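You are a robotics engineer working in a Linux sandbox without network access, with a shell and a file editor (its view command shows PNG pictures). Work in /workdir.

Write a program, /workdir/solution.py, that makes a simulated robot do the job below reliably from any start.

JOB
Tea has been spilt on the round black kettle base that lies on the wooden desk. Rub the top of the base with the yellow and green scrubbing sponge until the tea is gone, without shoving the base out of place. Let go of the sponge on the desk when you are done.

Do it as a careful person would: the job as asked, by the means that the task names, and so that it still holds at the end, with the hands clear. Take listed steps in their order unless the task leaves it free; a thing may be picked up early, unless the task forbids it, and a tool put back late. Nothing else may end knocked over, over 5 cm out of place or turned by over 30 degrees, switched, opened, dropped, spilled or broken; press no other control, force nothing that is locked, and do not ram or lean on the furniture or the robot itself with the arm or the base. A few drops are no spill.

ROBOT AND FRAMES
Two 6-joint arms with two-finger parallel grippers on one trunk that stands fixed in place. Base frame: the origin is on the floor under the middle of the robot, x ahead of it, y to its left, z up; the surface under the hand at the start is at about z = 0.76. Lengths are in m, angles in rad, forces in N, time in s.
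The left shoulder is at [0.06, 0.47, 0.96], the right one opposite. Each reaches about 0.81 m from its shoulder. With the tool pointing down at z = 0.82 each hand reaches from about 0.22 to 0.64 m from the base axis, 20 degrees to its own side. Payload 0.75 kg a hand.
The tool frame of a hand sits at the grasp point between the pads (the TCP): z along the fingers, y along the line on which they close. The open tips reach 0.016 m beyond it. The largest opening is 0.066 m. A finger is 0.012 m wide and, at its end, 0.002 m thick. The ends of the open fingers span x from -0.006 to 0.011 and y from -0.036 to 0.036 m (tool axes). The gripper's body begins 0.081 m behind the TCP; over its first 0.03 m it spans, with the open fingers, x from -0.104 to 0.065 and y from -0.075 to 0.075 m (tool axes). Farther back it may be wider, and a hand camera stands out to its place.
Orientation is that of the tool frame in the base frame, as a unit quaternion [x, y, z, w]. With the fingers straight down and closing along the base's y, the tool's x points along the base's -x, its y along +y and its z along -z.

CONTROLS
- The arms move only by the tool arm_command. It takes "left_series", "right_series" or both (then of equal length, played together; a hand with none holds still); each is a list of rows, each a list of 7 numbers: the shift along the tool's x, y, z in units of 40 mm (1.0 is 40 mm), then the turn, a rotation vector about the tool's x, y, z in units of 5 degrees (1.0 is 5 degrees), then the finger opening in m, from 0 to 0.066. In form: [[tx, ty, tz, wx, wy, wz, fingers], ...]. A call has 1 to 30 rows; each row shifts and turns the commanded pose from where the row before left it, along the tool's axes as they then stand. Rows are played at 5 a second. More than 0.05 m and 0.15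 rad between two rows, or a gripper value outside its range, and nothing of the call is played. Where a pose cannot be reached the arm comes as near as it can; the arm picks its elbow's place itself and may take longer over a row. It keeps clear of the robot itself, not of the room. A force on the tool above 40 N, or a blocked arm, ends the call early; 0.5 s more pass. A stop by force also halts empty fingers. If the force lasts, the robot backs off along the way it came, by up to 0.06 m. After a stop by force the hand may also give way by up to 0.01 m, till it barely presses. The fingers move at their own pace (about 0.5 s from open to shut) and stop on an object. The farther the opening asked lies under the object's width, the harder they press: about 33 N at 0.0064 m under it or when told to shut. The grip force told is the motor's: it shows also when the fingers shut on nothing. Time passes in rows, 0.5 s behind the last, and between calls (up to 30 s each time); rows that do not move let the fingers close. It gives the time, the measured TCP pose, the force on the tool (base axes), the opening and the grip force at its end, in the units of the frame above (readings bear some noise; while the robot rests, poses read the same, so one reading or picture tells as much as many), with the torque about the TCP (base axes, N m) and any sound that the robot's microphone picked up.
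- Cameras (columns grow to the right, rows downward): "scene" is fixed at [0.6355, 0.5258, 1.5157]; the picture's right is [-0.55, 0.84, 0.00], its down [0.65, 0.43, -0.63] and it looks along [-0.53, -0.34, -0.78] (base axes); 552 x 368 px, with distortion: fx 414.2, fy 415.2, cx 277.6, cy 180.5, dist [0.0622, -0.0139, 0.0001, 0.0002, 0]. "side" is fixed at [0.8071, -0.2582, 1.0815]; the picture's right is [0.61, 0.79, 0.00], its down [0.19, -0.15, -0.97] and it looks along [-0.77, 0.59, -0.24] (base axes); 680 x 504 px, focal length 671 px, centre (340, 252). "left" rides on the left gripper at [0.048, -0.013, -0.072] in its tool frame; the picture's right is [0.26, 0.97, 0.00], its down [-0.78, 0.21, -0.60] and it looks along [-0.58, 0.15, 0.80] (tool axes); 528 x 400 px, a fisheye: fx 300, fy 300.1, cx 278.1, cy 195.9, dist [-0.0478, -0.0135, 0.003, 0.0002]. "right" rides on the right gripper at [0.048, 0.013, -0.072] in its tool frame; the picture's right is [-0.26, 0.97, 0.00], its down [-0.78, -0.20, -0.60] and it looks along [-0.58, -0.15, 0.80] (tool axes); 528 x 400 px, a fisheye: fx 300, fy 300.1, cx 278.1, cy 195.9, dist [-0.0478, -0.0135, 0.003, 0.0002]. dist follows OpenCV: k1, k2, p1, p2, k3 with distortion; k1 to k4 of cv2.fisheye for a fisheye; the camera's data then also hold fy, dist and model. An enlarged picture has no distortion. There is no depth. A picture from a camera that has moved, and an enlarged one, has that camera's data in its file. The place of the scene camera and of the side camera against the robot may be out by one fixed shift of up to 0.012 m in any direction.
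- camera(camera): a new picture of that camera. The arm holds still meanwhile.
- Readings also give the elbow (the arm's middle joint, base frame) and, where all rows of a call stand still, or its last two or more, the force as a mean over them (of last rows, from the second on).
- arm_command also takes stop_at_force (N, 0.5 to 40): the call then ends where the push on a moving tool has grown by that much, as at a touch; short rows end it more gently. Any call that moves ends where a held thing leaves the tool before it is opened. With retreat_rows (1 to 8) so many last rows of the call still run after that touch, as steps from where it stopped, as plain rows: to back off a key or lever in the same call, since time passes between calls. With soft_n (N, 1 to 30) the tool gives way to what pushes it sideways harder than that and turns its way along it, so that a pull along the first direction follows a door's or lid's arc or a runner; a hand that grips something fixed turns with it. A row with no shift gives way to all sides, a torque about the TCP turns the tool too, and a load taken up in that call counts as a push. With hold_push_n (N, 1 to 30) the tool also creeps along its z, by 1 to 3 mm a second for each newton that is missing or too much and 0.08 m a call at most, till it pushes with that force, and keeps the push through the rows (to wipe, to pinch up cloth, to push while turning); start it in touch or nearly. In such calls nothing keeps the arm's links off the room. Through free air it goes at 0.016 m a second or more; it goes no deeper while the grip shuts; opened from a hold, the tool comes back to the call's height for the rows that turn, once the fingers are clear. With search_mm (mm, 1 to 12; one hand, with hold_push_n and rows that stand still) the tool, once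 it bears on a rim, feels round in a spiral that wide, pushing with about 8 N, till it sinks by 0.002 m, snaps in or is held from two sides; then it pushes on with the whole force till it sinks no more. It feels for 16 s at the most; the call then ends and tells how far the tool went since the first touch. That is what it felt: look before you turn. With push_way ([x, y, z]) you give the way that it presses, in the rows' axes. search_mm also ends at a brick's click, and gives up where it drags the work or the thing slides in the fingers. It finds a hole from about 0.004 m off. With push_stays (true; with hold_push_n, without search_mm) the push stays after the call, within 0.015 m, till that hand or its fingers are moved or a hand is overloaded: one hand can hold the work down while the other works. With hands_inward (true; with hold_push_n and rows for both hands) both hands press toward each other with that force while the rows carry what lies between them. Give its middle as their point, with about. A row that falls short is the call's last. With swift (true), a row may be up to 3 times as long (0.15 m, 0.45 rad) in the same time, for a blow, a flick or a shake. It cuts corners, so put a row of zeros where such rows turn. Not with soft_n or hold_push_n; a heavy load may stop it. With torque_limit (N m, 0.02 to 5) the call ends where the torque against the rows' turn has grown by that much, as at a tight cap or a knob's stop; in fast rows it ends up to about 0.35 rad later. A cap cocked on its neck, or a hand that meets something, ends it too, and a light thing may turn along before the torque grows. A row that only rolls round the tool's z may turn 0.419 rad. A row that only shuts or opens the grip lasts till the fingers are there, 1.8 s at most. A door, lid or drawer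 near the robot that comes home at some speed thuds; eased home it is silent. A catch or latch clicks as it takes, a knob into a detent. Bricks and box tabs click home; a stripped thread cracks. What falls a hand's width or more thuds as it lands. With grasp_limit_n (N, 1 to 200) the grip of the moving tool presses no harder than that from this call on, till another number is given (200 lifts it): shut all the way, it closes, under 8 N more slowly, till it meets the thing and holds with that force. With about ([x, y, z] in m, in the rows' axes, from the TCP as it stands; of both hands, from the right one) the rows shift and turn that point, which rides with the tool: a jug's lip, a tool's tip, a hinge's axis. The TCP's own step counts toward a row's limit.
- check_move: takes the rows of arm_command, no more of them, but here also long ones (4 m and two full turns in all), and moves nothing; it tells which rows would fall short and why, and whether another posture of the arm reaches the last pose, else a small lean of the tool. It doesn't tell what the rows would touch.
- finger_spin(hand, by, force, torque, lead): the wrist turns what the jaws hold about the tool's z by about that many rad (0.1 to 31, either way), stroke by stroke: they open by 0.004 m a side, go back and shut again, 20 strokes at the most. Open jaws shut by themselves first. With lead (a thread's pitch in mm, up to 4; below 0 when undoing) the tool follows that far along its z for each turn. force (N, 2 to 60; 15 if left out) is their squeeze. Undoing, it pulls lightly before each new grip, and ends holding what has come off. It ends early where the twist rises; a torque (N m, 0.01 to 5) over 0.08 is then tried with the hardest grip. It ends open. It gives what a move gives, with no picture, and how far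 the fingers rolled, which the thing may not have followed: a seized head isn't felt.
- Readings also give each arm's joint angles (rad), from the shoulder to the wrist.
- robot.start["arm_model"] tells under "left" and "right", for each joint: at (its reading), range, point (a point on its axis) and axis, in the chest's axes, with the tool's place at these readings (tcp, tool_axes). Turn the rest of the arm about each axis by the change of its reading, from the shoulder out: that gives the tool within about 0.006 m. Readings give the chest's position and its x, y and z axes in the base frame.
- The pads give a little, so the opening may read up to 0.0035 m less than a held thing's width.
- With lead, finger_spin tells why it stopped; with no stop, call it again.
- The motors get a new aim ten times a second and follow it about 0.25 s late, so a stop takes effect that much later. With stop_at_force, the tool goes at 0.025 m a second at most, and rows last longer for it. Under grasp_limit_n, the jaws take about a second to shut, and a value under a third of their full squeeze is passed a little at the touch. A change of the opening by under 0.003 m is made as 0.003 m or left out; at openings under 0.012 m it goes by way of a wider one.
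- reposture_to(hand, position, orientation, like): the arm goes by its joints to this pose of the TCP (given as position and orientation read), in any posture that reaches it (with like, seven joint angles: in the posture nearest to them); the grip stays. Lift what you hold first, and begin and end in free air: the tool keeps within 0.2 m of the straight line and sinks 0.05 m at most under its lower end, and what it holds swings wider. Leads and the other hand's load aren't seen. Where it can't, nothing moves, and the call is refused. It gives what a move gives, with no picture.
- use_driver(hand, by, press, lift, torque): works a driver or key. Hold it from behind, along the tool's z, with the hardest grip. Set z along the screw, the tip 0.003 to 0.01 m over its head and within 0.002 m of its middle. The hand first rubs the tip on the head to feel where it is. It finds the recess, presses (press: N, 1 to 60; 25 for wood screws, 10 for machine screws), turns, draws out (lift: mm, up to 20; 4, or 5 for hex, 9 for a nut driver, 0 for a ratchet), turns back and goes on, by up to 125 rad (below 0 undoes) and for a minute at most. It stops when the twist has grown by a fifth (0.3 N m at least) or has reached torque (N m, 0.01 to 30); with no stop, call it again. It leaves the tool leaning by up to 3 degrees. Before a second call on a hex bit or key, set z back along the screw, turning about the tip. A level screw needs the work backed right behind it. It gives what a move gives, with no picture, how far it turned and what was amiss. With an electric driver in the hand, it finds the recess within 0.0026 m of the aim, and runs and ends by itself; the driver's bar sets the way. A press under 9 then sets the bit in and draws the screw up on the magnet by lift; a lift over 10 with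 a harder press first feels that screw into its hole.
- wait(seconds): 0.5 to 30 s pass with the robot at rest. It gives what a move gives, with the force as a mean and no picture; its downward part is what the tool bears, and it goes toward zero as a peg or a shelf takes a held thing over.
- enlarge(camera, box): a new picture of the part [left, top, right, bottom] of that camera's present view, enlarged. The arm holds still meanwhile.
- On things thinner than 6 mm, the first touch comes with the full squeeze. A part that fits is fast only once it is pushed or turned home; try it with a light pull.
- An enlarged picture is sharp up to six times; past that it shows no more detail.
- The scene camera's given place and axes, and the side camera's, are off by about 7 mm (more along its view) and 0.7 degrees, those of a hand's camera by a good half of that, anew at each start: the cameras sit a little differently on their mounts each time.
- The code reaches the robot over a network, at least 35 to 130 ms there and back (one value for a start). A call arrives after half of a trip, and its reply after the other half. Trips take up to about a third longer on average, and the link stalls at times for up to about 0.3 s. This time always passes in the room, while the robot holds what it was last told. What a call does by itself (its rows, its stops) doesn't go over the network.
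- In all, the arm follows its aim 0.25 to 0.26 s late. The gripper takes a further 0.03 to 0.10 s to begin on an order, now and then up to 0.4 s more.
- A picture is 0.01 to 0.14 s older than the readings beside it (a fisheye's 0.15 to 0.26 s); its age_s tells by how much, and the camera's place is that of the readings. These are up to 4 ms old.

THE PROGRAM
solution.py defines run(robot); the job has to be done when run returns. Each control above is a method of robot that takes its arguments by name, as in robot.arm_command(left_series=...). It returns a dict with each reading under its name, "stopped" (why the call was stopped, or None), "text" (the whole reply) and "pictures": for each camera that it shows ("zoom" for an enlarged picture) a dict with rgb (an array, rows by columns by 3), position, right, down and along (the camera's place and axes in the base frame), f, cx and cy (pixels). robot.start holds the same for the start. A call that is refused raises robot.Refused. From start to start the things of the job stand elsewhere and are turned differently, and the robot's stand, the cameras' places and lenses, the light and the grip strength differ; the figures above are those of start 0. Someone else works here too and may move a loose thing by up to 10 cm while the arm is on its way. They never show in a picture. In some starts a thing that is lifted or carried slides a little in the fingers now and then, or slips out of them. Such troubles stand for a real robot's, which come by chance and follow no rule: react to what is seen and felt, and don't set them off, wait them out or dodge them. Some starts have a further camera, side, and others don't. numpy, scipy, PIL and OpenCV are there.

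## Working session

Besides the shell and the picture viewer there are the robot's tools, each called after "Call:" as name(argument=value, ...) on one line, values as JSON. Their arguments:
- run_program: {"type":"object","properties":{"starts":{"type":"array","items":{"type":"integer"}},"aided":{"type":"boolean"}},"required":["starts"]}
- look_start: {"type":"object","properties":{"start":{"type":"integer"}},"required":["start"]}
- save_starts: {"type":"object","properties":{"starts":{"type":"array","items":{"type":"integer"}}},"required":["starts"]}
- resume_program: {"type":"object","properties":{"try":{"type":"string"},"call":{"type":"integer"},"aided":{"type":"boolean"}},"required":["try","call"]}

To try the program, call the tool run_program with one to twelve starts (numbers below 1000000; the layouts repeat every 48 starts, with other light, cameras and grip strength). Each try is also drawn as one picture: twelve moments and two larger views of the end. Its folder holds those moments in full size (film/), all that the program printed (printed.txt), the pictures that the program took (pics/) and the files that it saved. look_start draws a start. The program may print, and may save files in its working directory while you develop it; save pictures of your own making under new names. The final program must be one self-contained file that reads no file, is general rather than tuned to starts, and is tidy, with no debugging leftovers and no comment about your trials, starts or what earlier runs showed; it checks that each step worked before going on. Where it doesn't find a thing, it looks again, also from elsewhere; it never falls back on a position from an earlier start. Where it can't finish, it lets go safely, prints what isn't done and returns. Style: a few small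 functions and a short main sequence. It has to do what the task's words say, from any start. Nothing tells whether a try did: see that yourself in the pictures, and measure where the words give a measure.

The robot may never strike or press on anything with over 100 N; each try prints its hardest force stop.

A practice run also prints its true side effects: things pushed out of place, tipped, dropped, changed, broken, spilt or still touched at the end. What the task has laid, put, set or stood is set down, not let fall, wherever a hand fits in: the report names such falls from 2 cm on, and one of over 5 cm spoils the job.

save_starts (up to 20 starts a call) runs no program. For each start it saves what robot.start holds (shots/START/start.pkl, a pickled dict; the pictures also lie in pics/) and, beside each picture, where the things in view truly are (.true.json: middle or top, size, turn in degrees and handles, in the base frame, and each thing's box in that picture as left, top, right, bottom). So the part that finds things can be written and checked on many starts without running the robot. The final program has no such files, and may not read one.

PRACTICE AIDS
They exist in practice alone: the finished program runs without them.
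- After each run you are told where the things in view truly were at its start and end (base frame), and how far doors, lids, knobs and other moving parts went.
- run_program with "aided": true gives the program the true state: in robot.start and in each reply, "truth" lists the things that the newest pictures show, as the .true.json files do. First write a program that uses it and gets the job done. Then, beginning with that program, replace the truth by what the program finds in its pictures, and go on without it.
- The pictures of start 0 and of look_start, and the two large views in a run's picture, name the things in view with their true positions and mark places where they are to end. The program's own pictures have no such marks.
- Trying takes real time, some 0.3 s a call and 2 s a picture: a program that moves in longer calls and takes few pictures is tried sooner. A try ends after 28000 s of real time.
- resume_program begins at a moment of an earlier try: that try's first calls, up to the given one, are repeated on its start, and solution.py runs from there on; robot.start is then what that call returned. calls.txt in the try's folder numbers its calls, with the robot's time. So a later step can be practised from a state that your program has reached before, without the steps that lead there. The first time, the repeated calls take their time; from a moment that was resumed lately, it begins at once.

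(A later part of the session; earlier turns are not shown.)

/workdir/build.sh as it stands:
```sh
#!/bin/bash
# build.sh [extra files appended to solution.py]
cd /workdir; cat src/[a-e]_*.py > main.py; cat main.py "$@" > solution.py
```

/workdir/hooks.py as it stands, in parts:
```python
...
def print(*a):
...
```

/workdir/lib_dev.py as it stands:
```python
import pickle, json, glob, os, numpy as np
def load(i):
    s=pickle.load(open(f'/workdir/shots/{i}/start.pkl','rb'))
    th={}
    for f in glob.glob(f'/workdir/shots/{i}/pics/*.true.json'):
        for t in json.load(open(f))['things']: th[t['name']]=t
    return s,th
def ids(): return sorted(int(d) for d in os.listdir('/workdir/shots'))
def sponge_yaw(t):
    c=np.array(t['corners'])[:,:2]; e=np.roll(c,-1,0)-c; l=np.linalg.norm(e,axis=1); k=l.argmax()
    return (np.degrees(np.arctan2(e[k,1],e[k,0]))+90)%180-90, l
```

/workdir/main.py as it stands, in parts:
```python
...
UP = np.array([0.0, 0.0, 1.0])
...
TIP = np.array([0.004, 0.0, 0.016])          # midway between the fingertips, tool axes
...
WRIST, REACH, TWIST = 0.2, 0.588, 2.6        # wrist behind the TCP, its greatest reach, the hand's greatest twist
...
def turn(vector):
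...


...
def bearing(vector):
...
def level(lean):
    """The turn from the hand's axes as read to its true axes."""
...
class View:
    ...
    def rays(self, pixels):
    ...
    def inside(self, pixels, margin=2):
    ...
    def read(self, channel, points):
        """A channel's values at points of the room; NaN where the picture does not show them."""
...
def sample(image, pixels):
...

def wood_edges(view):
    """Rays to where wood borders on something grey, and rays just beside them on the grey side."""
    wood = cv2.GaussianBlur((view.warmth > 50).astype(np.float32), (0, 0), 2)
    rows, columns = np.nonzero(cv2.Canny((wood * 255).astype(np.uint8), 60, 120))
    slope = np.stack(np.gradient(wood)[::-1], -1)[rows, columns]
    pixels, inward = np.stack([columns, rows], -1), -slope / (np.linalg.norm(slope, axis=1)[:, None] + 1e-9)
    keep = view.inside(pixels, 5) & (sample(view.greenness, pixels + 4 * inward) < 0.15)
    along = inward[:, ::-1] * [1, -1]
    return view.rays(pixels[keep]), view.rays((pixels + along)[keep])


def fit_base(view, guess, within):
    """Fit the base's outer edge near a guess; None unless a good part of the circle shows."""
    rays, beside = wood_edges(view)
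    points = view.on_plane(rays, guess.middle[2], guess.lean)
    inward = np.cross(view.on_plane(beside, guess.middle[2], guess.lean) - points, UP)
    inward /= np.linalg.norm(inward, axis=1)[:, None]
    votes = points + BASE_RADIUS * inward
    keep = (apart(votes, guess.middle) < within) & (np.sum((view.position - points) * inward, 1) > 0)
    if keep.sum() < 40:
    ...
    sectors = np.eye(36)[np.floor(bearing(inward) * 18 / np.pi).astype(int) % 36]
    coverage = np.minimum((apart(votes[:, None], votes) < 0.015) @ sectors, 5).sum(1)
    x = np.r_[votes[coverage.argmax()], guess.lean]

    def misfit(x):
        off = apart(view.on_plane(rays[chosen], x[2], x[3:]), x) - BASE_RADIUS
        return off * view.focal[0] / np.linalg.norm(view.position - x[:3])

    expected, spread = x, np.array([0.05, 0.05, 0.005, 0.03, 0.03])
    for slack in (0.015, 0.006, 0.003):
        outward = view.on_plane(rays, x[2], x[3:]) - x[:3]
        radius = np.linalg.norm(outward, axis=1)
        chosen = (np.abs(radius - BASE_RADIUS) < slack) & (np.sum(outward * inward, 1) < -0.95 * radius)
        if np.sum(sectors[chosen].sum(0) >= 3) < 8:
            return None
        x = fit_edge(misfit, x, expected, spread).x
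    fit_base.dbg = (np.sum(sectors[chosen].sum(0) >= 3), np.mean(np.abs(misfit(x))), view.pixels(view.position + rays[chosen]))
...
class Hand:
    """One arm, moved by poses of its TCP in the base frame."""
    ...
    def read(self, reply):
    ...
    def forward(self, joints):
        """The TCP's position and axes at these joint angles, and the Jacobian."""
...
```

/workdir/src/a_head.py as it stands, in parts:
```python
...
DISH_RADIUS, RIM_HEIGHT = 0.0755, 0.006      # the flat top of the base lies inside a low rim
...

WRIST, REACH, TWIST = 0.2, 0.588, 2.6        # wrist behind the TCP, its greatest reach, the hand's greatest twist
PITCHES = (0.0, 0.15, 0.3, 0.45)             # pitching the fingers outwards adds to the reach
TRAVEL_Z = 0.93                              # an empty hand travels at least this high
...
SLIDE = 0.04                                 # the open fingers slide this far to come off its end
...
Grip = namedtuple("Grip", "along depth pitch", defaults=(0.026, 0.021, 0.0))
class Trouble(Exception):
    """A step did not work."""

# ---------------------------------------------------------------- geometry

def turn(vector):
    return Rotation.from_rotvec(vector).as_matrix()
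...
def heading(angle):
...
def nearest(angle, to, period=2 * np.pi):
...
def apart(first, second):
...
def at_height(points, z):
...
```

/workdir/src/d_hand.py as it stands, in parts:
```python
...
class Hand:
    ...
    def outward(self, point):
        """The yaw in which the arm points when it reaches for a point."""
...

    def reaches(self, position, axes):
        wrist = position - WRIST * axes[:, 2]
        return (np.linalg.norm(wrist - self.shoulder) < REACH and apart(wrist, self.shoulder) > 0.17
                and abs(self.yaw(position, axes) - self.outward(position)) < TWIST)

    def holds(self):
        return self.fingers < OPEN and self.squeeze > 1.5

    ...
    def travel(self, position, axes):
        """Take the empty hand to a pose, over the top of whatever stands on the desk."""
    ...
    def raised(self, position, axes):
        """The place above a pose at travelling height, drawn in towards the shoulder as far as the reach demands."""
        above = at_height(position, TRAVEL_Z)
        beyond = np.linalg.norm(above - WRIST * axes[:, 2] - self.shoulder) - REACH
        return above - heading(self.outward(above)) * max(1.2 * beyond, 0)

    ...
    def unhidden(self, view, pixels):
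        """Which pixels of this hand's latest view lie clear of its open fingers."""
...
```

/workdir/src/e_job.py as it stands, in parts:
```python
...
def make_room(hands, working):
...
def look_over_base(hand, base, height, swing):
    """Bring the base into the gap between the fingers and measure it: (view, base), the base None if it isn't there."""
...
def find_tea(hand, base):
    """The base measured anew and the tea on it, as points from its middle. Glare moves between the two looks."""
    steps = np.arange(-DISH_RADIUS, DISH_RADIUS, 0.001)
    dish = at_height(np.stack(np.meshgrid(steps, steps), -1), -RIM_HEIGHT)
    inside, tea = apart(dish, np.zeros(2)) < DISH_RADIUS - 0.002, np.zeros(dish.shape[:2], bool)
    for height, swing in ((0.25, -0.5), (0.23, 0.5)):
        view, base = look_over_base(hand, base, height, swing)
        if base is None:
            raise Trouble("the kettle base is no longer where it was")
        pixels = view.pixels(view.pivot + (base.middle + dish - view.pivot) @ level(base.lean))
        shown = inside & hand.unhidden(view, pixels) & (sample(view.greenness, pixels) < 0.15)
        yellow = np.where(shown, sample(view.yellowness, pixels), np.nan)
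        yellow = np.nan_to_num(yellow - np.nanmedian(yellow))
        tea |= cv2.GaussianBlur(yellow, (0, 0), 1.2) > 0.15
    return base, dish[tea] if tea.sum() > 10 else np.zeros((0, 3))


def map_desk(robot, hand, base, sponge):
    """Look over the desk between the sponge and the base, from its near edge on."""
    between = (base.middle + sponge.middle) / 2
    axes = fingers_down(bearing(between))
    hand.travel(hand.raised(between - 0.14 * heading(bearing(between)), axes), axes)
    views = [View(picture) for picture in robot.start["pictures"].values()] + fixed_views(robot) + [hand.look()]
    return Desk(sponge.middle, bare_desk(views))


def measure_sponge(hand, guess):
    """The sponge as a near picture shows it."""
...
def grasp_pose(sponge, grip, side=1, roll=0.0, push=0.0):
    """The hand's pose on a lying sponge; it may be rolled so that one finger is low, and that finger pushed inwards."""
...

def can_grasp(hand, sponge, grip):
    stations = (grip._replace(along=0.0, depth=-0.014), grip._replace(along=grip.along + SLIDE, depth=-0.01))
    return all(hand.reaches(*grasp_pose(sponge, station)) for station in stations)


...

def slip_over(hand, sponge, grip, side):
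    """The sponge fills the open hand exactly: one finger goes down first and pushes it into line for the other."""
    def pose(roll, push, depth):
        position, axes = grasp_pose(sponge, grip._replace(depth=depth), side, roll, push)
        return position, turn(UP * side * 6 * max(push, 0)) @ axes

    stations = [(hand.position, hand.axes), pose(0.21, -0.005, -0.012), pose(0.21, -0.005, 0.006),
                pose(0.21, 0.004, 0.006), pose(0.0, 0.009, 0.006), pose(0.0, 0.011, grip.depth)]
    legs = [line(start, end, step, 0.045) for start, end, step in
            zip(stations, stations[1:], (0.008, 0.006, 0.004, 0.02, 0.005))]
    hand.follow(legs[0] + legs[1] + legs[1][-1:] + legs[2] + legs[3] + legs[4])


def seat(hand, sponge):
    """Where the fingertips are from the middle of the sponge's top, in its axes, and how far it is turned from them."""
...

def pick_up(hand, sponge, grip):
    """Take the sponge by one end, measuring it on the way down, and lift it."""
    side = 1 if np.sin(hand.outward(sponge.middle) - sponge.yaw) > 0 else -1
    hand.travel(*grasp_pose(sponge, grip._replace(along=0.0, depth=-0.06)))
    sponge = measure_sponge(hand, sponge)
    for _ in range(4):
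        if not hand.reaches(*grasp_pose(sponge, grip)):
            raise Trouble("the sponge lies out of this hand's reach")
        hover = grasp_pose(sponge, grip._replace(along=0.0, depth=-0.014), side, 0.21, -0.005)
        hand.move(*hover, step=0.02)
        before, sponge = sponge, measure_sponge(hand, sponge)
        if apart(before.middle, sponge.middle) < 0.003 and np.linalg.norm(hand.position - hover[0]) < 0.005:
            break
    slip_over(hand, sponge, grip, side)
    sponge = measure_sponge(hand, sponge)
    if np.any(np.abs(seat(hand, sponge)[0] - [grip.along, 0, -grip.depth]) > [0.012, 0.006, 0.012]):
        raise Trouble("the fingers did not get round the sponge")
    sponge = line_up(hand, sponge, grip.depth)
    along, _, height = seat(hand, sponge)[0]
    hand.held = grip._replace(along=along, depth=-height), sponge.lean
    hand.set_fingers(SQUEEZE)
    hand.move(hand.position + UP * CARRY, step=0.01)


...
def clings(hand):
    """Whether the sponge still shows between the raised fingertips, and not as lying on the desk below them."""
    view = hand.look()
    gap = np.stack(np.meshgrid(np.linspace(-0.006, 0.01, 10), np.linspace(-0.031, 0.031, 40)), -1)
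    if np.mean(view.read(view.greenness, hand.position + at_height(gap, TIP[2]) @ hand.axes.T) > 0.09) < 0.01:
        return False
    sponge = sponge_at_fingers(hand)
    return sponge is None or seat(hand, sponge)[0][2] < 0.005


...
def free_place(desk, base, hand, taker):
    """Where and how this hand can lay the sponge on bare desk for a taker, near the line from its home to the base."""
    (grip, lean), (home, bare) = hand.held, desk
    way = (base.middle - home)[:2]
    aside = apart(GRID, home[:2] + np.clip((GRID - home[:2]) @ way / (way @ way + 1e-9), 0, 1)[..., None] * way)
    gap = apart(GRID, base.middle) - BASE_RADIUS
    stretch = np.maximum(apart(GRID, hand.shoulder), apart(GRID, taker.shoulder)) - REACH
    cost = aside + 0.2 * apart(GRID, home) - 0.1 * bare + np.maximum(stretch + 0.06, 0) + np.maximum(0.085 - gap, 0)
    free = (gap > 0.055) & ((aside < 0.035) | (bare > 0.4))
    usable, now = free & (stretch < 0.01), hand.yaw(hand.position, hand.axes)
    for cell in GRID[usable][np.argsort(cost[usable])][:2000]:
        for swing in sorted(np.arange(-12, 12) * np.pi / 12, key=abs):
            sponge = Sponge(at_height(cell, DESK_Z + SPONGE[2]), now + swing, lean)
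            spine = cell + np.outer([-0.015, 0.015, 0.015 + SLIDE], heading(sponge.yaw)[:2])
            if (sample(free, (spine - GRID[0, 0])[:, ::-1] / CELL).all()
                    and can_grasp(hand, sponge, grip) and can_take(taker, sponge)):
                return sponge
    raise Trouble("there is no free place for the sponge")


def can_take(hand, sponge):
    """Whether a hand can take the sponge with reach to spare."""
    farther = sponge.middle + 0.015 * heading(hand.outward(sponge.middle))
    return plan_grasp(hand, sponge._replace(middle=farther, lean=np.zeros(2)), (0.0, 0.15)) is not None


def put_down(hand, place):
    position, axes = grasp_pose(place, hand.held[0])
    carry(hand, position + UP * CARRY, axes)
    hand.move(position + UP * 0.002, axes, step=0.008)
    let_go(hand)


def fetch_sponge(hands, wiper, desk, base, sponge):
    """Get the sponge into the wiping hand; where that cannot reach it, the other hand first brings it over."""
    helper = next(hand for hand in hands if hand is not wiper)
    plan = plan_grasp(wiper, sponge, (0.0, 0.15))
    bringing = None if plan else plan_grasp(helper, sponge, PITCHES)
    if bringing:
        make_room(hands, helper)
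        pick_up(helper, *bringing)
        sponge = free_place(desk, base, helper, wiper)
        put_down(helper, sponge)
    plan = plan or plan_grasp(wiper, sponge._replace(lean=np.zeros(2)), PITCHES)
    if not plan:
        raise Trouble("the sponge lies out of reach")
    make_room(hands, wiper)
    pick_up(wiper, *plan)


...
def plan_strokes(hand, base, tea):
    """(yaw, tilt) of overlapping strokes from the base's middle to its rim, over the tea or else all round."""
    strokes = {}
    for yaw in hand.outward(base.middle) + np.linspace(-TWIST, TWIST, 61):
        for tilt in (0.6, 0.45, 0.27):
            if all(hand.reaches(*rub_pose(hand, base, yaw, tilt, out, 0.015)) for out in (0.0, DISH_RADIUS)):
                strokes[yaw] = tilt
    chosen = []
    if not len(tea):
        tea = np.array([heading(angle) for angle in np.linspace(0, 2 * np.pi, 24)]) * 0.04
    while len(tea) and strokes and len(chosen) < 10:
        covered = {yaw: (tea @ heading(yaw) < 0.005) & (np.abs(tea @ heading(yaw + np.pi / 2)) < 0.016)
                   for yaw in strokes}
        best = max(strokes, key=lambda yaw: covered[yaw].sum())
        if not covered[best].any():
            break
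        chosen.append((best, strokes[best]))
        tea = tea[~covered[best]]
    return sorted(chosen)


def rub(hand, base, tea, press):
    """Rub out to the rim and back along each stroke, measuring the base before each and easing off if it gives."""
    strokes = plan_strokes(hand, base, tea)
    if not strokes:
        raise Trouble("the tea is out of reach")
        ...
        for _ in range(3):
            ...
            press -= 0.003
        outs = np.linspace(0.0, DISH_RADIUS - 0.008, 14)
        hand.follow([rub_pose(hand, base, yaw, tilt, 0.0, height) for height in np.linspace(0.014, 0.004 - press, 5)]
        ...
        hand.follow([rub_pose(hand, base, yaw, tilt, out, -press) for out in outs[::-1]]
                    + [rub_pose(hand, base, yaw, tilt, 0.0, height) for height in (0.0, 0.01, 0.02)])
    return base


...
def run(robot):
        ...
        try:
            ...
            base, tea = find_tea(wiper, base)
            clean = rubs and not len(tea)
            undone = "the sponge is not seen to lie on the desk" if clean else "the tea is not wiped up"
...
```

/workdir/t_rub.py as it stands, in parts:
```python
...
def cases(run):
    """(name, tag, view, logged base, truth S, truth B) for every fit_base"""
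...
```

View /workdir/my/a.png

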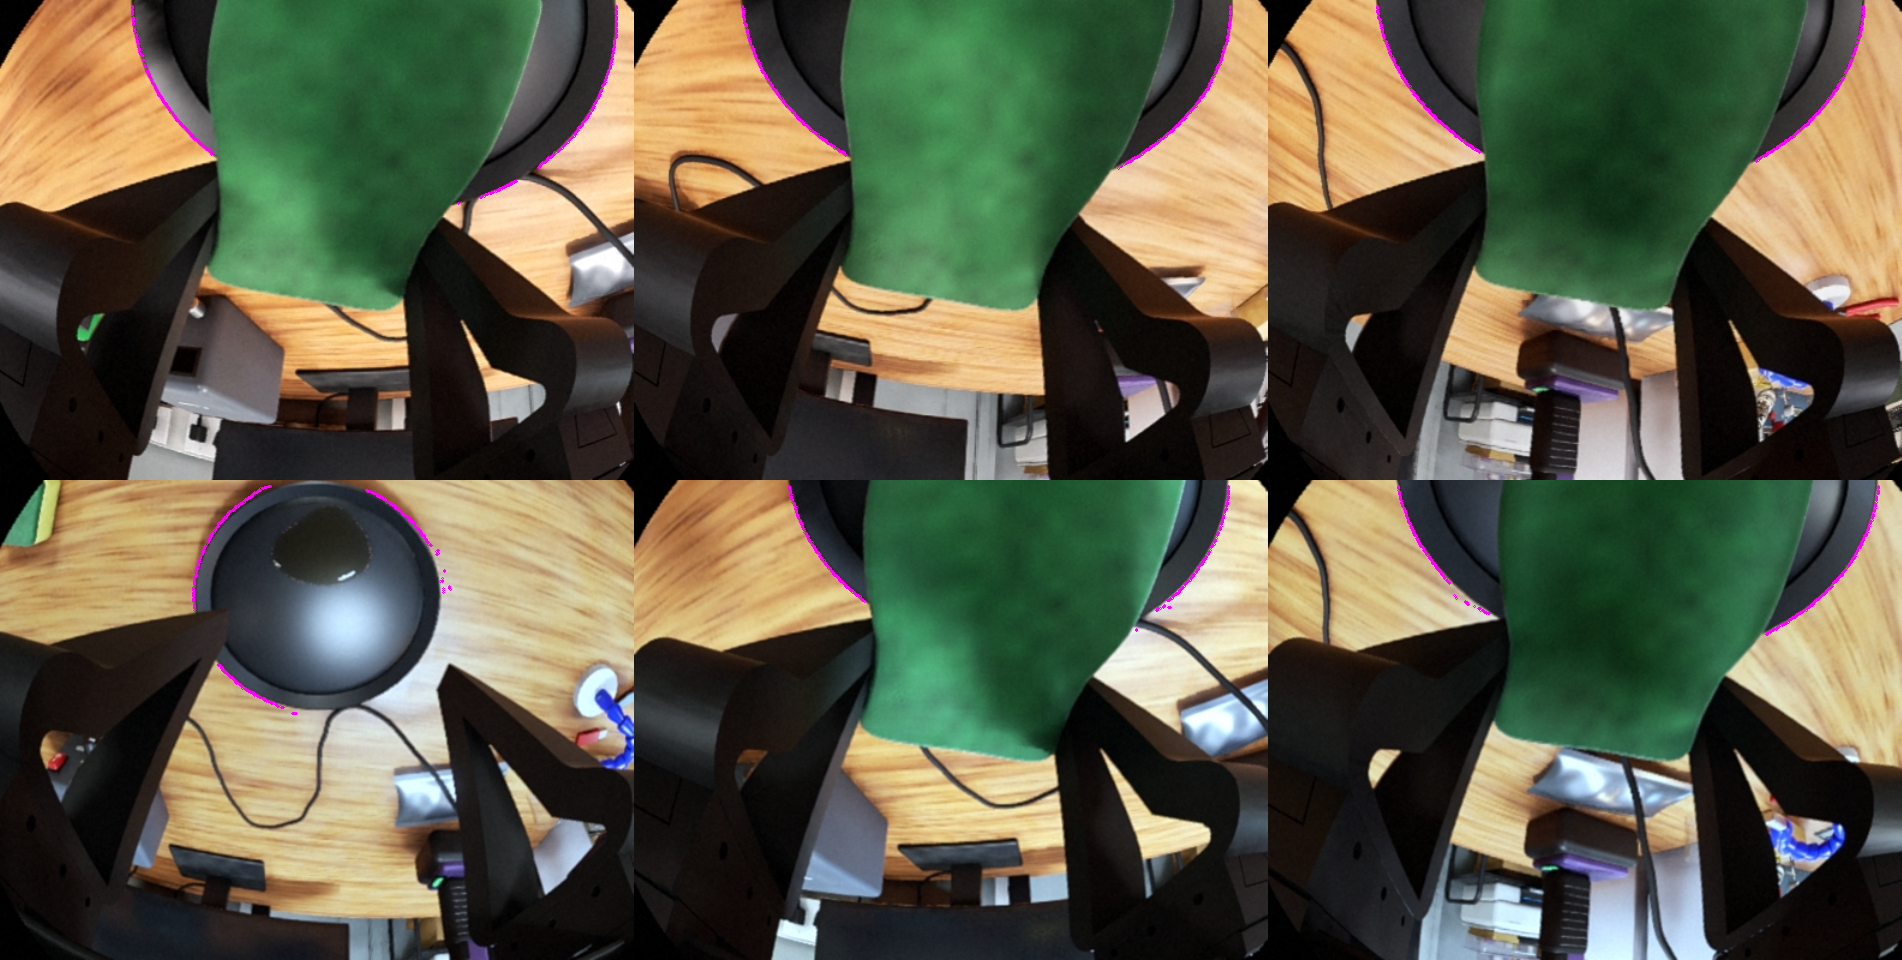

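```bash
cd /workdir && python3 - <<'E'
s=open('src/c_fit.py').read()
old=s[s.index('def wood_edges'):s.index('def fit_base')]
new='''def wood_edges(view):
    """Rays to where wood borders on something grey, and rays a little farther along that border."""
    wood = cv2.GaussianBlur((view.warmth > 50).astype(np.float32), (0, 0), 2)
    rows, columns = np.nonzero(cv2.Canny((wood * 255).astype(np.uint8), 60, 120))
    slope = np.stack(np.gradient(wood)[::-1], -1)[rows, columns]
    pixels, inward = np.stack([columns, rows], -1), -slope / (np.linalg.norm(slope, axis=1)[:, None] + 1e-9)
    steps = np.arange(-3.25, 5.3, 0.5)
    drop = np.maximum(-np.diff(sample(view.image[..., 0], pixels[:, None] + steps[:, None] * inward[:, None])), 0) ** 4
    pixels = pixels + inward * (drop @ (steps[1:] - 0.25) / (drop.sum(1) + 1e-9))[:, None]
    keep = view.inside(pixels, 5) & (sample(view.greenness, pixels + 4 * inward) < 0.15) & (drop.max(1) > 4 ** 4)
    along = inward[:, ::-1] * [1, -1]
    return view.rays(pixels[keep]), view.rays((pixels + along)[keep])


'''
s=s.replace(old,new).replace("def fit_base(view, guess, within):","def fit_base(view, guess, within, leeway=0.03):").replace("np.array([0.05, 0.05, 0.005, 0.03, 0.03])","np.array([0.05, 0.05, 0.005, leeway, leeway])")
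open('src/c_fit.py','w').write(s)
E
./build.sh hooks.py; cat > t_rub2.py <<'E'
from t_rub import *
import main
if os.path.exists('my/cases.pkl'): C=pickle.load(open('my/cases.pkl','rb'))
else: C=list(cases('027'))+list(cases('028')); pickle.dump(C,open('my/cases.pkl','wb'))
def belief(c,b):
    ax=level(b.lean)@c['axes']; along,depth,pitch=c['held']
    mid=c['view'].pivot+ax@(TIP+turn([0,pitch,0])@[along,0,0.016-depth])
    edge=c['view'].pivot+ax@(TIP+turn([0,pitch,0])@[along+0.044,0,0.032-depth])
    return mid-b.middle, edge-b.middle
res={}
for name in dict.fromkeys(c['name'] for c in C):
    cs=[c for c in C if c['name']==name]; k=0
    for c in cs:
        if c['phase']=='look': anchor=fit_base(c['view'],c['base'],0.13); e=fit_base.dbg[:2]
        if c['phase']!='rub' or c['S'] is None: continue
        true=np.r_[np.array(c['S'][:2])-c['B'],c['S'][2]-783]
        yaw=bearing(c['axes'][:,1])-np.pi/2; R=turn(UP*yaw); grp='neg' if yaw<-0.3 else 'pos' if yaw>0.3 else 'mid'
        for key,b in (('old',c['base']),('anchor',anchor),('new.03',fit_base(c['view'],anchor,0.13)),('new.01',fit_base(c['view'],anchor,0.13,0.01)),('new.003',fit_base(c['view'],anchor,0.13,0.003))):
            res.setdefault((key,grp),[]).append(np.r_[(belief(c,b)[0]*1000-true)@R,np.degrees(b.lean-anchor.lean),fit_base.dbg[1]])
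    print(name,anchor.middle*1000,np.degrees(anchor.lean),e[0],round(e[1],2),end=' | ')
print()
for k in sorted(res): a=np.array(res[k]); print(k,len(a),a.mean(0),a.std(0))
E
python3 t_rub2.py
```

```text
027_start1 [389.3 172.3 783.4] [ 0.8 -3.1] 31 0.23 | 027_start11 [392.2  67.3 782. ] [-0.5  1.4] 30 0.28 | 027_start16 [443.4  64.1 781.9] [-2.   0.1] 28 0.29 | 027_start22 [543.3 170.8 782.1] [-0.2 -0.8] 29 0.29 | 027_start26 [389.6  76.9 784.1] [ 1.9 -3.7] 28 0.23 | 027_start33 [436.4 169.5 783.9] [ 3.2 -3.1] 29 0.29 | 027_start4 [438.5 164.1 785.2] [ 1.7 -0.3] 30 0.29 | 027_start43 [538.2 159.1 781.7] [-0.4  5. ] 30 0.32 | 028_start10 [440.  165.  783.7] [-0.2  1.3] 28 0.28 | 028_start12 [489.7 119.5 779.7] [-2.1  2.2] 28 0.32 | 028_start13 [387.7 113.  781.9] [0.  3.2] 29 0.26 | 028_start14 [392.3 115.  781.1] [-0.2  0.3] 28 0.25 | 028_start15 [385.4 111.5 781.4] [3.2 1.6] 28 0.23 | 028_start17 [392.7 118.1 781.4] [-3.   2.7] 29 0.2 | 028_start19 [440.8 169.4 780.9] [-2.2  0.5] 28 0.27 | 028_start2 [392.4 169.  784.6] [-2.8 -0. ] 21 0.32 | 028_start6 [391.4 167.9 783.3] [-1.9  1.1] 30 0.23 | 028_start7 [389.  164.1 785.1] [ 2.8 -0.8] 28 0.25 | 028_start9 [440.1 169.9 783.7] [-0.4  0.4] 27 0.3 | 
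('anchor', 'mid') 28 [-0.4  1.5  1.6  0.   0.   0.2] [1.6 4.  2.2 0.  0.  0.1]
('anchor', 'neg') 19 [-0.5  1.   1.4  0.   0.   0.2] [1.9 3.4 2.  0.  0.  0. ]
('anchor', 'pos') 26 [0.1 1.8 1.5 0.  0.  0.2] [1.8 3.8 2.6 0.  0.  0.1]
('new.003', 'mid') 28 [ 0.3 -0.6  1.4  0.2  0.   0.2] [1.3 2.2 0.7 0.2 0.1 0.1]
('new.003', 'neg') 19 [-0.4 -1.2  1.1  0.1 -0.   0.2] [1.2 2.1 0.8 0.2 0.1 0. ]
('new.003', 'pos') 26 [ 0.9 -0.3  1.3  0.1  0.1  0.2] [1.5 2.5 0.9 0.2 0.2 0.1]
('new.01', 'mid') 28 [ 0.2 -1.6  1.4  0.6 -0.   0.2] [1.1 1.5 0.7 0.7 0.1 0.1]
('new.01', 'neg') 19 [-0.6 -1.6  1.1  0.2 -0.2  0.2] [1.2 1.5 0.8 0.6 0.4 0. ]
('new.01', 'pos') 26 [ 0.9 -1.4  1.3  0.6  0.4  0.2] [1.4 1.6 0.9 0.6 0.4 0.1]
('new.03', 'mid') 28 [ 0.2 -1.8  1.4  0.8 -0.   0.2] [1.  1.4 0.8 0.9 0.4 0.1]
('new.03', 'neg') 19 [-1.1 -1.6  1.2  0.1 -0.4  0.2] [1.2 1.4 1.  0.8 0.5 0. ]
('new.03', 'pos') 26 [ 0.7 -1.8  1.3  0.8  0.4  0.2] [1.4 1.4 0.9 0.9 0.5 0.1]
('old', 'mid') 28 [ 0.6  1.3  2.  -1.   0.6  0.2] [1.9 1.7 0.9 0.9 0.8 0.1]
('old', 'neg') 19 [-0.3  1.3  1.5 -1.1  1.   0.2] [1.7 1.8 1.  0.9 0.6 0. ]
('old', 'pos') 26 [ 5.7 -4.   0.6  0.6  3.2  0.2] [2.4 2.8 1.2 1.4 1.3 0.1]
```

```bash
cd /workdir && sed -i 's/def fit_base(view, guess, within, leeway=0.03):/def fit_base(view, guess, within):/; s/0.005, leeway, leeway\]/0.005, 0.02, 0.02]/' src/c_fit.py && ./build.sh hooks.py && cat > t_tea.py <<'E'
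from t_rub import *
C=pickle.load(open('my/cases.pkl','rb'))
steps = np.arange(-DISH_RADIUS, DISH_RADIUS, 0.001)
dish = at_height(np.stack(np.meshgrid(steps, steps), -1), -RIM_HEIGHT)
inside= apart(dish, np.zeros(2)) < DISH_RADIUS - 0.002
ims=[]
for name in dict.fromkeys(c['name'] for c in C):
    cs=[c for c in C if c['name']==name and c['phase']=='end'][-3:]; out=[]; Y=[]
    for c in cs:
        view=c['view']; base=fit_base(view,c['base'],0.13)
        pixels = view.pixels(view.pivot + (base.middle + dish - view.pivot) @ level(base.lean))
        shown = inside & (sample(view.greenness, pixels) < 0.15)&view.inside(pixels)
        yellow = np.where(shown, sample(view.yellowness, pixels), np.nan)
        yellow = np.nan_to_num(yellow - np.nanmedian(yellow))
        y=cv2.GaussianBlur(yellow, (0, 0), 1.0); y2=y-cv2.GaussianBlur(yellow,(0,0),6); Y.append(y2); out.append((y.max(),y2.max()))
    m=np.mean(Y,0); print(name,(np.array(out)*100).round().astype(int).tolist(), round(m.max()*100,1))
    ims.append(np.clip(128+m*1000,0,255).astype(np.uint8))
while len(ims)%7: ims.append(ims[0]*0)
cv2.imwrite('my/a.png',cv2.resize(np.vstack([np.hstack(ims[i:i+7]) for i in range(0,len(ims),7)]),None,fx=1.5,fy=1.5))
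E
python3 t_tea.py
```

```text
027_start1 [[4, 3], [5, 5], [6, 3]] 3.0
027_start11 [[3, 2], [5, 3], [5, 3]] 1.9
027_start16 [[19, 17], [5, 2], [5, 3]] 4.8
027_start22 [[7, 3], [6, 2], [8, 4]] 2.4
027_start26 [[5, 2], [5, 2], [6, 3]] 1.4
027_start33 [[7, 3], [6, 5], [9, 4]] 2.4
027_start4 [[4, 2], [4, 3], [7, 4]] 2.6
027_start43 [[5, 4], [4, 4], [6, 4]] 2.3
028_start10 [[5, 2], [4, 2], [9, 5]] 1.9
028_start12 [[5, 2], [5, 2], [7, 3]] 2.1
028_start13 [[6, 2], [6, 3], [8, 3]] 1.9
028_start14 [[6, 3], [6, 3], [7, 3]] 2.9
028_start15 [[8, 8], [10, 10], [13, 14]] 10.0
028_start17 [[7, 3], [8, 4], [9, 4]] 3.4
028_start19 [[6, 4], [6, 5], [9, 5]] 2.4
028_start2 [[8, 6], [7, 4], [24, 16]] 5.3
028_start6 [[2, 3], [2, 3], [6, 3]] 3.1
028_start7 [[6, 2], [6, 3], [8, 4]] 2.0
028_start9 [[4, 2], [3, 1], [6, 3]] 1.9
```

View /workdir/my/a.png

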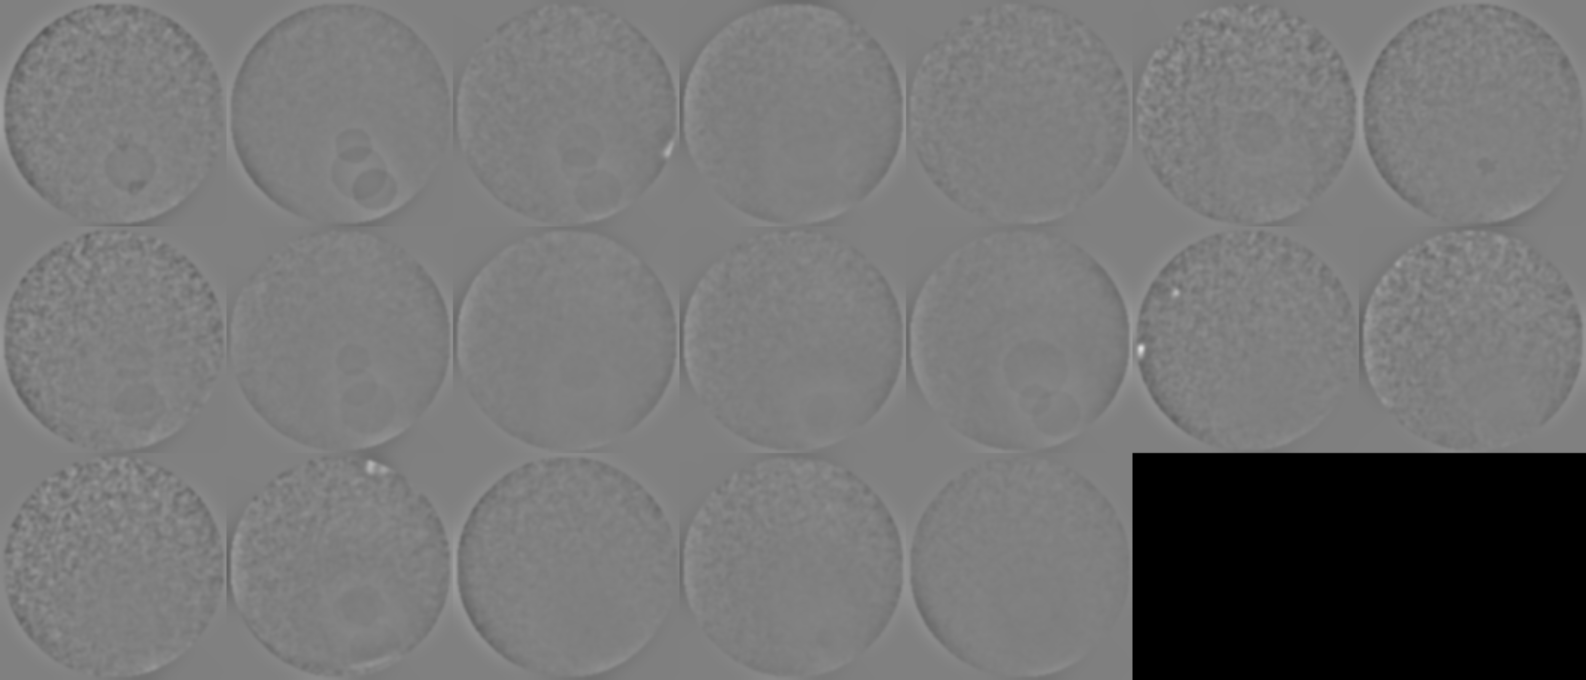

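```bash
cd /workdir && grep -h -B2 "clings" runs/02[78]_start*/log.txt | grep -v "^--" | awk '/clings/{if (p1 ~ /seat/ && split(p1,a," ") && split($0,b," ") && a[1]==b[1]) print p2 " | " p1 " | " $3} {p2=p1;p1=$0}' | sed 's/S\[/ S[/; s/B(.*)//' | cut -c1-140 | head -30; python3 - <<'E'
from main import *
from lib_dev import *
class Fake:
    def __init__(s, st): s.start = st
s,t=load(0); h=Hand(Fake(s),'left'); print(h.limits.round(2)); 
for e in np.linspace(*h.limits[2],12):
    j=h.joints.copy(); j[2]=e; j[3]=0; p,a,_=h.forward(j); print(round(e,2), round(np.linalg.norm(p-WRIST*a[:,2]-h.shoulder),3),end='; ')
print(h.pivots.round(3), h.rest_tcp)
E
```

```text
 t164 fit_sponge [336, -11, 800] 150 [-13.6, 3.4] e0.60 n143  S[337, 1, 787, 813]  |  t164 seat [36, -2, 10] -4.4 | False
 t105 fit_sponge [275, -9, 803] 156 [14.9, -11.0] e0.51 n139  S[269, -16, 785, 810]  |  t105 seat [39, 1, 5] 1.1 | True
 t264 fit_sponge [397, 3, 801] 146 [13.5, -1.4] e0.32 n150  S[398, -13, 785, 809]  |  t264 seat [33, 0, 6] -14.0 | False
[[-3.05  3.05]
 [-1.82  1.22]
 [ 0.03  3.11]
 [-3.05  3.05]
 [-1.83  2.2 ]
 [-3.05  3.05]]
0.03 0.604; 0.31 0.605; 0.59 0.594; 0.87 0.571; 1.15 0.538; 1.43 0.494; 1.71 0.44; 1.99 0.378; 2.27 0.309; 2.55 0.233; 2.83 0.153; 3.11 0.07; [[0.06  0.47  0.912]
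 [0.06  0.47  0.96 ]
 [0.05  0.475 1.266]
 [0.228 0.384 1.267]
 [0.317 0.338 1.267]
 [0.316 0.338 1.163]] [0.31516784 0.33903698 1.0677    ]
```

```bash
cd /workdir && grep -l "t164 seat \[36" runs/02[78]_start*/log.txt; f=$(grep -l "t164 seat \[36" runs/02[78]_start*/log.txt); grep -A5 -B5 "t164 seat \[36" $f | cut -c1-150; ls $(dirname $f); grep -c "clings" runs/02[78]_start*/log.txt | awk -F: '{s+=$2} END{print s}'; for f in runs/02[78]_start*/log.txt; do grep -B6 clings $f | awk -v f=${f:5:11} '/seat/{s=$3 $4 $5 " " $6} /fit_sponge/{l=$7 $8; y=$6} /clings/{printf "%s %s y%s %s; ", s, l, y, $3}'; echo; done
```

```text
runs/028_start12/log.txt
 t137 fit_base [481, 112, 785] [-0.4, 7.3] n13 e0.56 S[499, 132, 822, 852] B([490, 120], -90.0)
 t146 free_place [365, -15, 790] 154 [2.2, 2.6]
 t159 fit_sponge [362, -17, 786] 153 [1.3, 1.6] e0.50 n139 S[362, -14, 776, 792] B([490, 120], -90.0)
 t159 seat [25, -1, -12] -2.2
 t164 fit_sponge [336, -11, 800] 150 [-13.6, 3.4] e0.60 n143 S[337, 1, 787, 813] B([490, 120], -90.0)
 t164 seat [36, -2, 10] -4.4
 t164 clings False S[337, 1, 787, 813] B([490, 120], -90.0)
 t182 fit_base None
 t193 fit_base [492, 120, 781] [-2.3, 2.1] n26 e0.43 S[338, 16, 776, 792] B([490, 120], -90.0)
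 t196 fit_base [496, 122, 781] [-2.2, 1.6] n27 e0.39 S[338, 16, 776, 792] B([490, 120], -90.0)
 t200 fit_base [488, 118, 780] [-2.3, 2.9] n27 e0.45 S[338, 16, 776, 792] B([490, 120], -90.0)
calls.txt
film
film.png
log.txt
pics
printed.txt
solution.py
40
[30,1,-22] 0.5 [-1.0,-1.3] y163 False; [30,-1,-26] 1.3 [1.1,-3.3] y28 False; 
[29,3,-18] 0.5 [0.3,3.0] y178 False; [27,-1,-21] 1.4 [1.0,1.9] y160 False; 
[31,0,-19] 0.7 [0.9,-0.6] y160 False; [26,-1,-14] -0.0 [1.9,0.6] y147 False; 
[29,0,-20] 0.7 [0.8,0.4] y161 False; [27,-1,-14] 1.1 [2.6,-0.7] y169 False; 
[30,1,-22] 1.1 [-1.2,-2.8] y170 False; [27,-1,-23] -2.2 [3.7,-5.4] y162 False; 
[27,1,-22] -1.0 [0.6,3.5] y161 False; [31,0,-28] 0.0 [3.4,-2.9] y165 False; 
[27,1,-19] 0.1 [-1.4,0.9] y170 False; [28,0,-25] -0.7 [2.5,0.8] y160 False; 
[25,0,-26] 0.7 [1.8,-0.2] y88 False; [25,0,-20] -1.1 [1.6,4.1] y160 False; 
[31,2,-23] -1.4 [0.3,1.8] y166 False; [28,-1,-22] 1.3 [2.0,0.7] y162 False; 
[30,2,-28] -0.4 [0.8,-2.4] y161 False; [36,-2,10] -4.4 [-13.6,3.4] y150 False; 
[27,2,-28] -0.2 [2.8,0.9] y157 False; [28,-1,-18] 0.8 [1.5,2.5] y162 False; 
[39,1,5] 1.1 [14.9,-11.0] y156 True; [19,-1,-19] 1.0 [0.2,0.7] y166 False; 
[28,1,-18] -1.1 [-0.9,2.0] y154 False; [18,4,-8] -1.1 [9.2,1.0] y154 False; [27,1,-18] -1.1 [-0.8,2.3] y162 False; [27,0,-18] -1.6 [3.2,0.9] y159 False; 
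[26,1,-28] 0.2 [-3.2,-5.8] y156 False; [27,-1,-18] -0.9 [-0.4,3.4] y147 False; 
[33,0,6] -14.0 [13.5,-1.4] y146 False; 
[30,2,-23] 0.7 [4.2,4.1] y170 False; [29,-1,-17] 0.7 [-0.9,0.9] y162 False; 
[35,0,-19] -2.0 [0.4,-3.3] y158 False; [28,-3,-23] 2.2 [-1.3,0.3] y179 False; 
[32,1,-23] 1.8 [-1.5,1.0] y168 False; [30,0,-22] 1.6 [-0.7,1.5] y159 False; 
[23,-1,-23] 0.6 [2.4,-0.4] y28 False; 
[31,1,-21] 1.3 [1.5,-0.2] y90 False; [28,-1,-20] -0.6 [1.3,1.3] y162 False; 
```

```bash
cd /workdir && python3 - <<'E'
import re
def sub(f,old,new,n=1):
    s=open(f).read(); assert s.count(old)>=1,(f,old); open(f,'w').write(s.replace(old,new))
def block(f,start,end,new):
    s=open(f).read(); i=s.index(start); j=s.index(end,i); open(f,'w').write(s[:i]+new+s[j:])
sub('src/a_head.py','PITCHES = (0.0, 0.15, 0.3, 0.45)             #','PITCHES = (0.0, 0.15, 0.3, 0.45, 0.6)        #')
sub('src/a_head.py','WRIST, REACH, TWIST = 0.2, 0.588, 2.6        # wrist behind the TCP, its greatest reach, the hand\'s greatest twist',
 'WRIST, REACH, TWIST = 0.2, 0.597, 2.7        # wrist behind the TCP, its greatest reach, the hand\'s greatest twist')
block('src/d_hand.py','    def reaches(','    def holds','''    def reaches(self, position, axes, spare=0.01):
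        wrist = position - WRIST * axes[:, 2]
        return (np.linalg.norm(wrist - self.shoulder) < REACH - spare and apart(wrist, self.shoulder) > 0.16 + spare
                and abs(self.yaw(position, axes) - self.outward(position)) < TWIST - 10 * spare)

''')
sub('src/d_hand.py','self.shoulder) - REACH\n','self.shoulder) - REACH + 0.01\n')
f='src/e_job.py'
block(f,'def can_grasp','def slip_over','''def can_grasp(hand, sponge, grip, spare):
    stations = (grip._replace(along=0.0, depth=-0.014), grip._replace(along=grip.along + SLIDE, depth=-0.01))
    return all(hand.reaches(*grasp_pose(sponge, station), spare) for station in stations)


def plan_grasp(hand, sponge, pitches, spare):
    """The sponge with the yaw from which this hand can take it, and the grip; None if it is out of reach."""
    facing = nearest(sponge.yaw, hand.outward(sponge.middle), np.pi)
    plans = ((sponge._replace(yaw=facing + flip), Grip(pitch=pitch)) for pitch in pitches for flip in (0.0, np.pi))
    return next((plan for plan in plans if can_grasp(hand, *plan, spare)), None)


def takes_easily(hand, sponge):
    return plan_grasp(hand, sponge._replace(lean=np.zeros(2)), PITCHES[:2], 0.023) is not None


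def approach(hand, sponge):
    """Plan a grasp and measure the sponge from above, till the plan suits what is measured: (sponge, grip)."""
    for _ in range(3):
        plan = plan_grasp(hand, sponge, PITCHES, 0.01) or plan_grasp(hand, sponge, PITCHES, 0.0)
        if plan is None:
            break
        sponge, grip = plan
        hand.travel(*grasp_pose(sponge, grip._replace(along=0.0, depth=-0.06)))
        sponge = measure_sponge(hand, sponge)
        if can_grasp(hand, sponge, grip, 0.0):
            return sponge, grip
    raise Trouble(f"the sponge lies out of the {hand.side} hand's reach")


''')
block(f,'def pick_up','        hover =','''def pick_up(hand, sponge):
    """Take the sponge by one end, measuring it on the way down, and lift it."""
    sponge, grip = approach(hand, sponge)
    side = 1 if np.sin(hand.outward(sponge.middle) - sponge.yaw) > 0 else -1
    for _ in range(4):
''')
sub(f,'return sponge is None or seat(hand, sponge)[0][2] < 0.005','return sponge is None or seat(hand, sponge)[0][2] < 0.008 or np.linalg.norm(sponge.lean) > 0.15')
sub(f,'can_grasp(hand, sponge, grip) and can_take(taker, sponge)','can_grasp(hand, sponge, grip, 0.01) and takes_easily(taker, sponge)')
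sub(f,'np.maximum(stretch + 0.06, 0)','np.maximum(stretch + 0.07, 0)')
sub(f,'(stretch < 0.01)','(stretch < 0.0)')
block(f,'def can_take','def put_down','')
block(f,'    plan = plan_grasp(wiper, sponge, (0.0, 0.15))','\n\n# ------','''    if not takes_easily(wiper, sponge) and plan_grasp(helper, sponge, PITCHES, 0.0):
        make_room(hands, helper)
        pick_up(helper, sponge)
        sponge = free_place(desk, base, helper, wiper)
        put_down(helper, sponge)
    make_room(hands, wiper)
    pick_up(wiper, sponge._replace(lean=np.zeros(2)))
''')
sub(f,'np.linspace(-TWIST, TWIST, 61)','np.linspace(-2.6, 2.6, 61)')
block(f,'    while len(tea) and strokes','    return sorted(chosen)','''
    def covered(yaw, half_width):
        return (tea @ heading(yaw) < 0.005) & (np.abs(tea @ heading(yaw + np.pi / 2)) < half_width)

    while strokes and len(chosen) < 10:
        best = max(strokes, key=lambda yaw: covered(yaw, 0.016).sum())
        if not covered(best, 0.016).any():
            break
        chosen.append((best, strokes[best]))
        tea = tea[~covered(best, 0.019)]
''')
sub(f,'DISH_RADIUS - 0.008, 14','DISH_RADIUS - 0.007, 14')
sub(f,'for height in (0.0, 0.01, 0.02)]','for height in (0.0, 0.015, 0.03)]')
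block(f,'    inside, tea = apart(dish','def map_desk','''    inside, stains = apart(dish, np.zeros(2)) < DISH_RADIUS - 0.002, []
    for height, swing in ((0.25, -0.5), (0.23, 0.5)):
        view, base = look_over_base(hand, base, height, swing)
        if base is None:
            raise Trouble("the kettle base is no longer where it was")
        pixels = view.pixels(view.pivot + (base.middle + dish - view.pivot) @ level(base.lean))
        shown = inside & hand.unhidden(view, pixels) & (sample(view.greenness, pixels) < 0.15)
        yellow = np.where(shown, sample(view.yellowness, pixels), np.nan)
        stains.append(cv2.GaussianBlur(np.nan_to_num(yellow - np.nanmedian(yellow)), (0, 0), 1.0))
    drops = np.min([stain - cv2.GaussianBlur(stain, (0, 0), 6) for stain in stains], axis=0) > 0.055
    puddles = cv2.blur(np.max(stains, axis=0), (5, 5)) > 0.15
    return base, dish[drops | puddles]


''')
sub(f,'clean = rubs and not len(tea)','clean = rubs and len(tea) <= (0 if rubs < 3 else 30)')
E
./build.sh hooks.py; python3 - <<'E'
import sys; sys.path.insert(0,'/workdir')
from t_rub import *
from lib_dev import *
C=pickle.load(open('my/cases.pkl','rb'))
class Fake:
    def __init__(s, st): s.start = st
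steps = np.arange(-DISH_RADIUS, DISH_RADIUS, 0.001)
dish = at_height(np.stack(np.meshgrid(steps, steps), -1), -RIM_HEIGHT)
inside= apart(dish, np.zeros(2)) < DISH_RADIUS - 0.002
for name in dict.fromkeys(c['name'] for c in C):
  h=Hand(Fake(load(int(name.split('start')[1]))[0]),'left'); out=[]
  for ph in ('look','end'):
    cs=[c for c in C if c['name']==name and c['phase']==ph][-2:]; stains=[]
    for c in cs:
        view=c['view']; base=fit_base(view,c['base'],0.13); h.axes=c['axes']; h.shift=(view.position-view.pivot)@h.axes-h.mount
        pixels = view.pixels(view.pivot + (base.middle + dish - view.pivot) @ level(base.lean))
        shown = inside & h.unhidden(view,pixels)& (sample(view.greenness, pixels) < 0.15)
        yellow = np.where(shown, sample(view.yellowness, pixels), np.nan)
        stains.append(cv2.GaussianBlur(np.nan_to_num(yellow - np.nanmedian(yellow)), (0, 0), 1.0))
    d=np.min([stain - cv2.GaussianBlur(stain, (0, 0), 6) for stain in stains], axis=0); p=cv2.blur(np.max(stains, axis=0), (5, 5))
    out+=[round(d.max(),3),int((d>0.055).sum()),round(p.max(),2),int((p>0.15).sum())]
  print(name,[float(o) for o in out])
E
```

```text
027_start1 [0.07500000298023224, 34.0, 0.3400000035762787, 2382.0, 0.027000000700354576, 0.0, 0.05000000074505806, 0.0]
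027_start11 [0.05900000035762787, 23.0, 0.3100000023841858, 2364.0, 0.02500000037252903, 0.0, 0.03999999910593033, 0.0]
027_start16 [0.06499999761581421, 18.0, 0.36000001430511475, 2549.0, 0.01600000075995922, 0.0, 0.05000000074505806, 0.0]
027_start22 [0.06400000303983688, 15.0, 0.3100000023841858, 2505.0, 0.024000000208616257, 0.0, 0.07999999821186066, 0.0]
027_start26 [0.08500000089406967, 151.0, 0.4000000059604645, 2653.0, 0.014000000432133675, 0.0, 0.05000000074505806, 0.0]
027_start33 [0.08699999749660492, 91.0, 0.3799999952316284, 2538.0, 0.026000000536441803, 0.0, 0.07999999821186066, 0.0]
027_start4 [0.06400000303983688, 31.0, 0.3100000023841858, 2384.0, 0.027000000700354576, 0.0, 0.07000000029802322, 0.0]
027_start43 [0.07500000298023224, 48.0, 0.3199999928474426, 2333.0, 0.020999999716877937, 0.0, 0.05999999865889549, 0.0]
028_start10 [0.061000000685453415, 27.0, 0.36000001430511475, 2519.0, 0.01600000075995922, 0.0, 0.07999999821186066, 0.0]
028_start12 [0.0689999982714653, 61.0, 0.3799999952316284, 2606.0, 0.017999999225139618, 0.0, 0.05999999865889549, 0.0]
028_start13 [0.07800000160932541, 196.0, 0.38999998569488525, 2658.0, 0.01899999938905239, 0.0, 0.07000000029802322, 0.0]
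028_start14 [0.06700000166893005, 58.0, 0.3499999940395355, 2511.0, 0.024000000208616257, 0.0, 0.07000000029802322, 0.0]
028_start15 [0.06599999964237213, 32.0, 0.36000001430511475, 2458.0, 0.10199999809265137, 14.0, 0.07000000029802322, 0.0]
028_start17 [0.09000000357627869, 135.0, 0.4099999964237213, 2631.0, 0.0430000014603138, 0.0, 0.07999999821186066, 0.0]
028_start19 [0.07199999690055847, 93.0, 0.3799999952316284, 2519.0, 0.028999999165534973, 0.0, 0.07999999821186066, 0.0]
028_start2 [0.07800000160932541, 135.0, 0.38999998569488525, 2620.0, 0.02199999988079071, 0.0, 0.07000000029802322, 0.0]
028_start6 [0.08799999952316284, 47.0, 0.3499999940395355, 2460.0, 0.03099999949336052, 0.0, 0.03999999910593033, 0.0]
028_start7 [0.07900000363588333, 129.0, 0.38999998569488525, 2617.0, 0.017999999225139618, 0.0, 0.07000000029802322, 0.0]
028_start9 [0.06499999761581421, 55.0, 0.36000001430511475, 2507.0, 0.014999999664723873, 0.0, 0.05000000074505806, 0.0]
```

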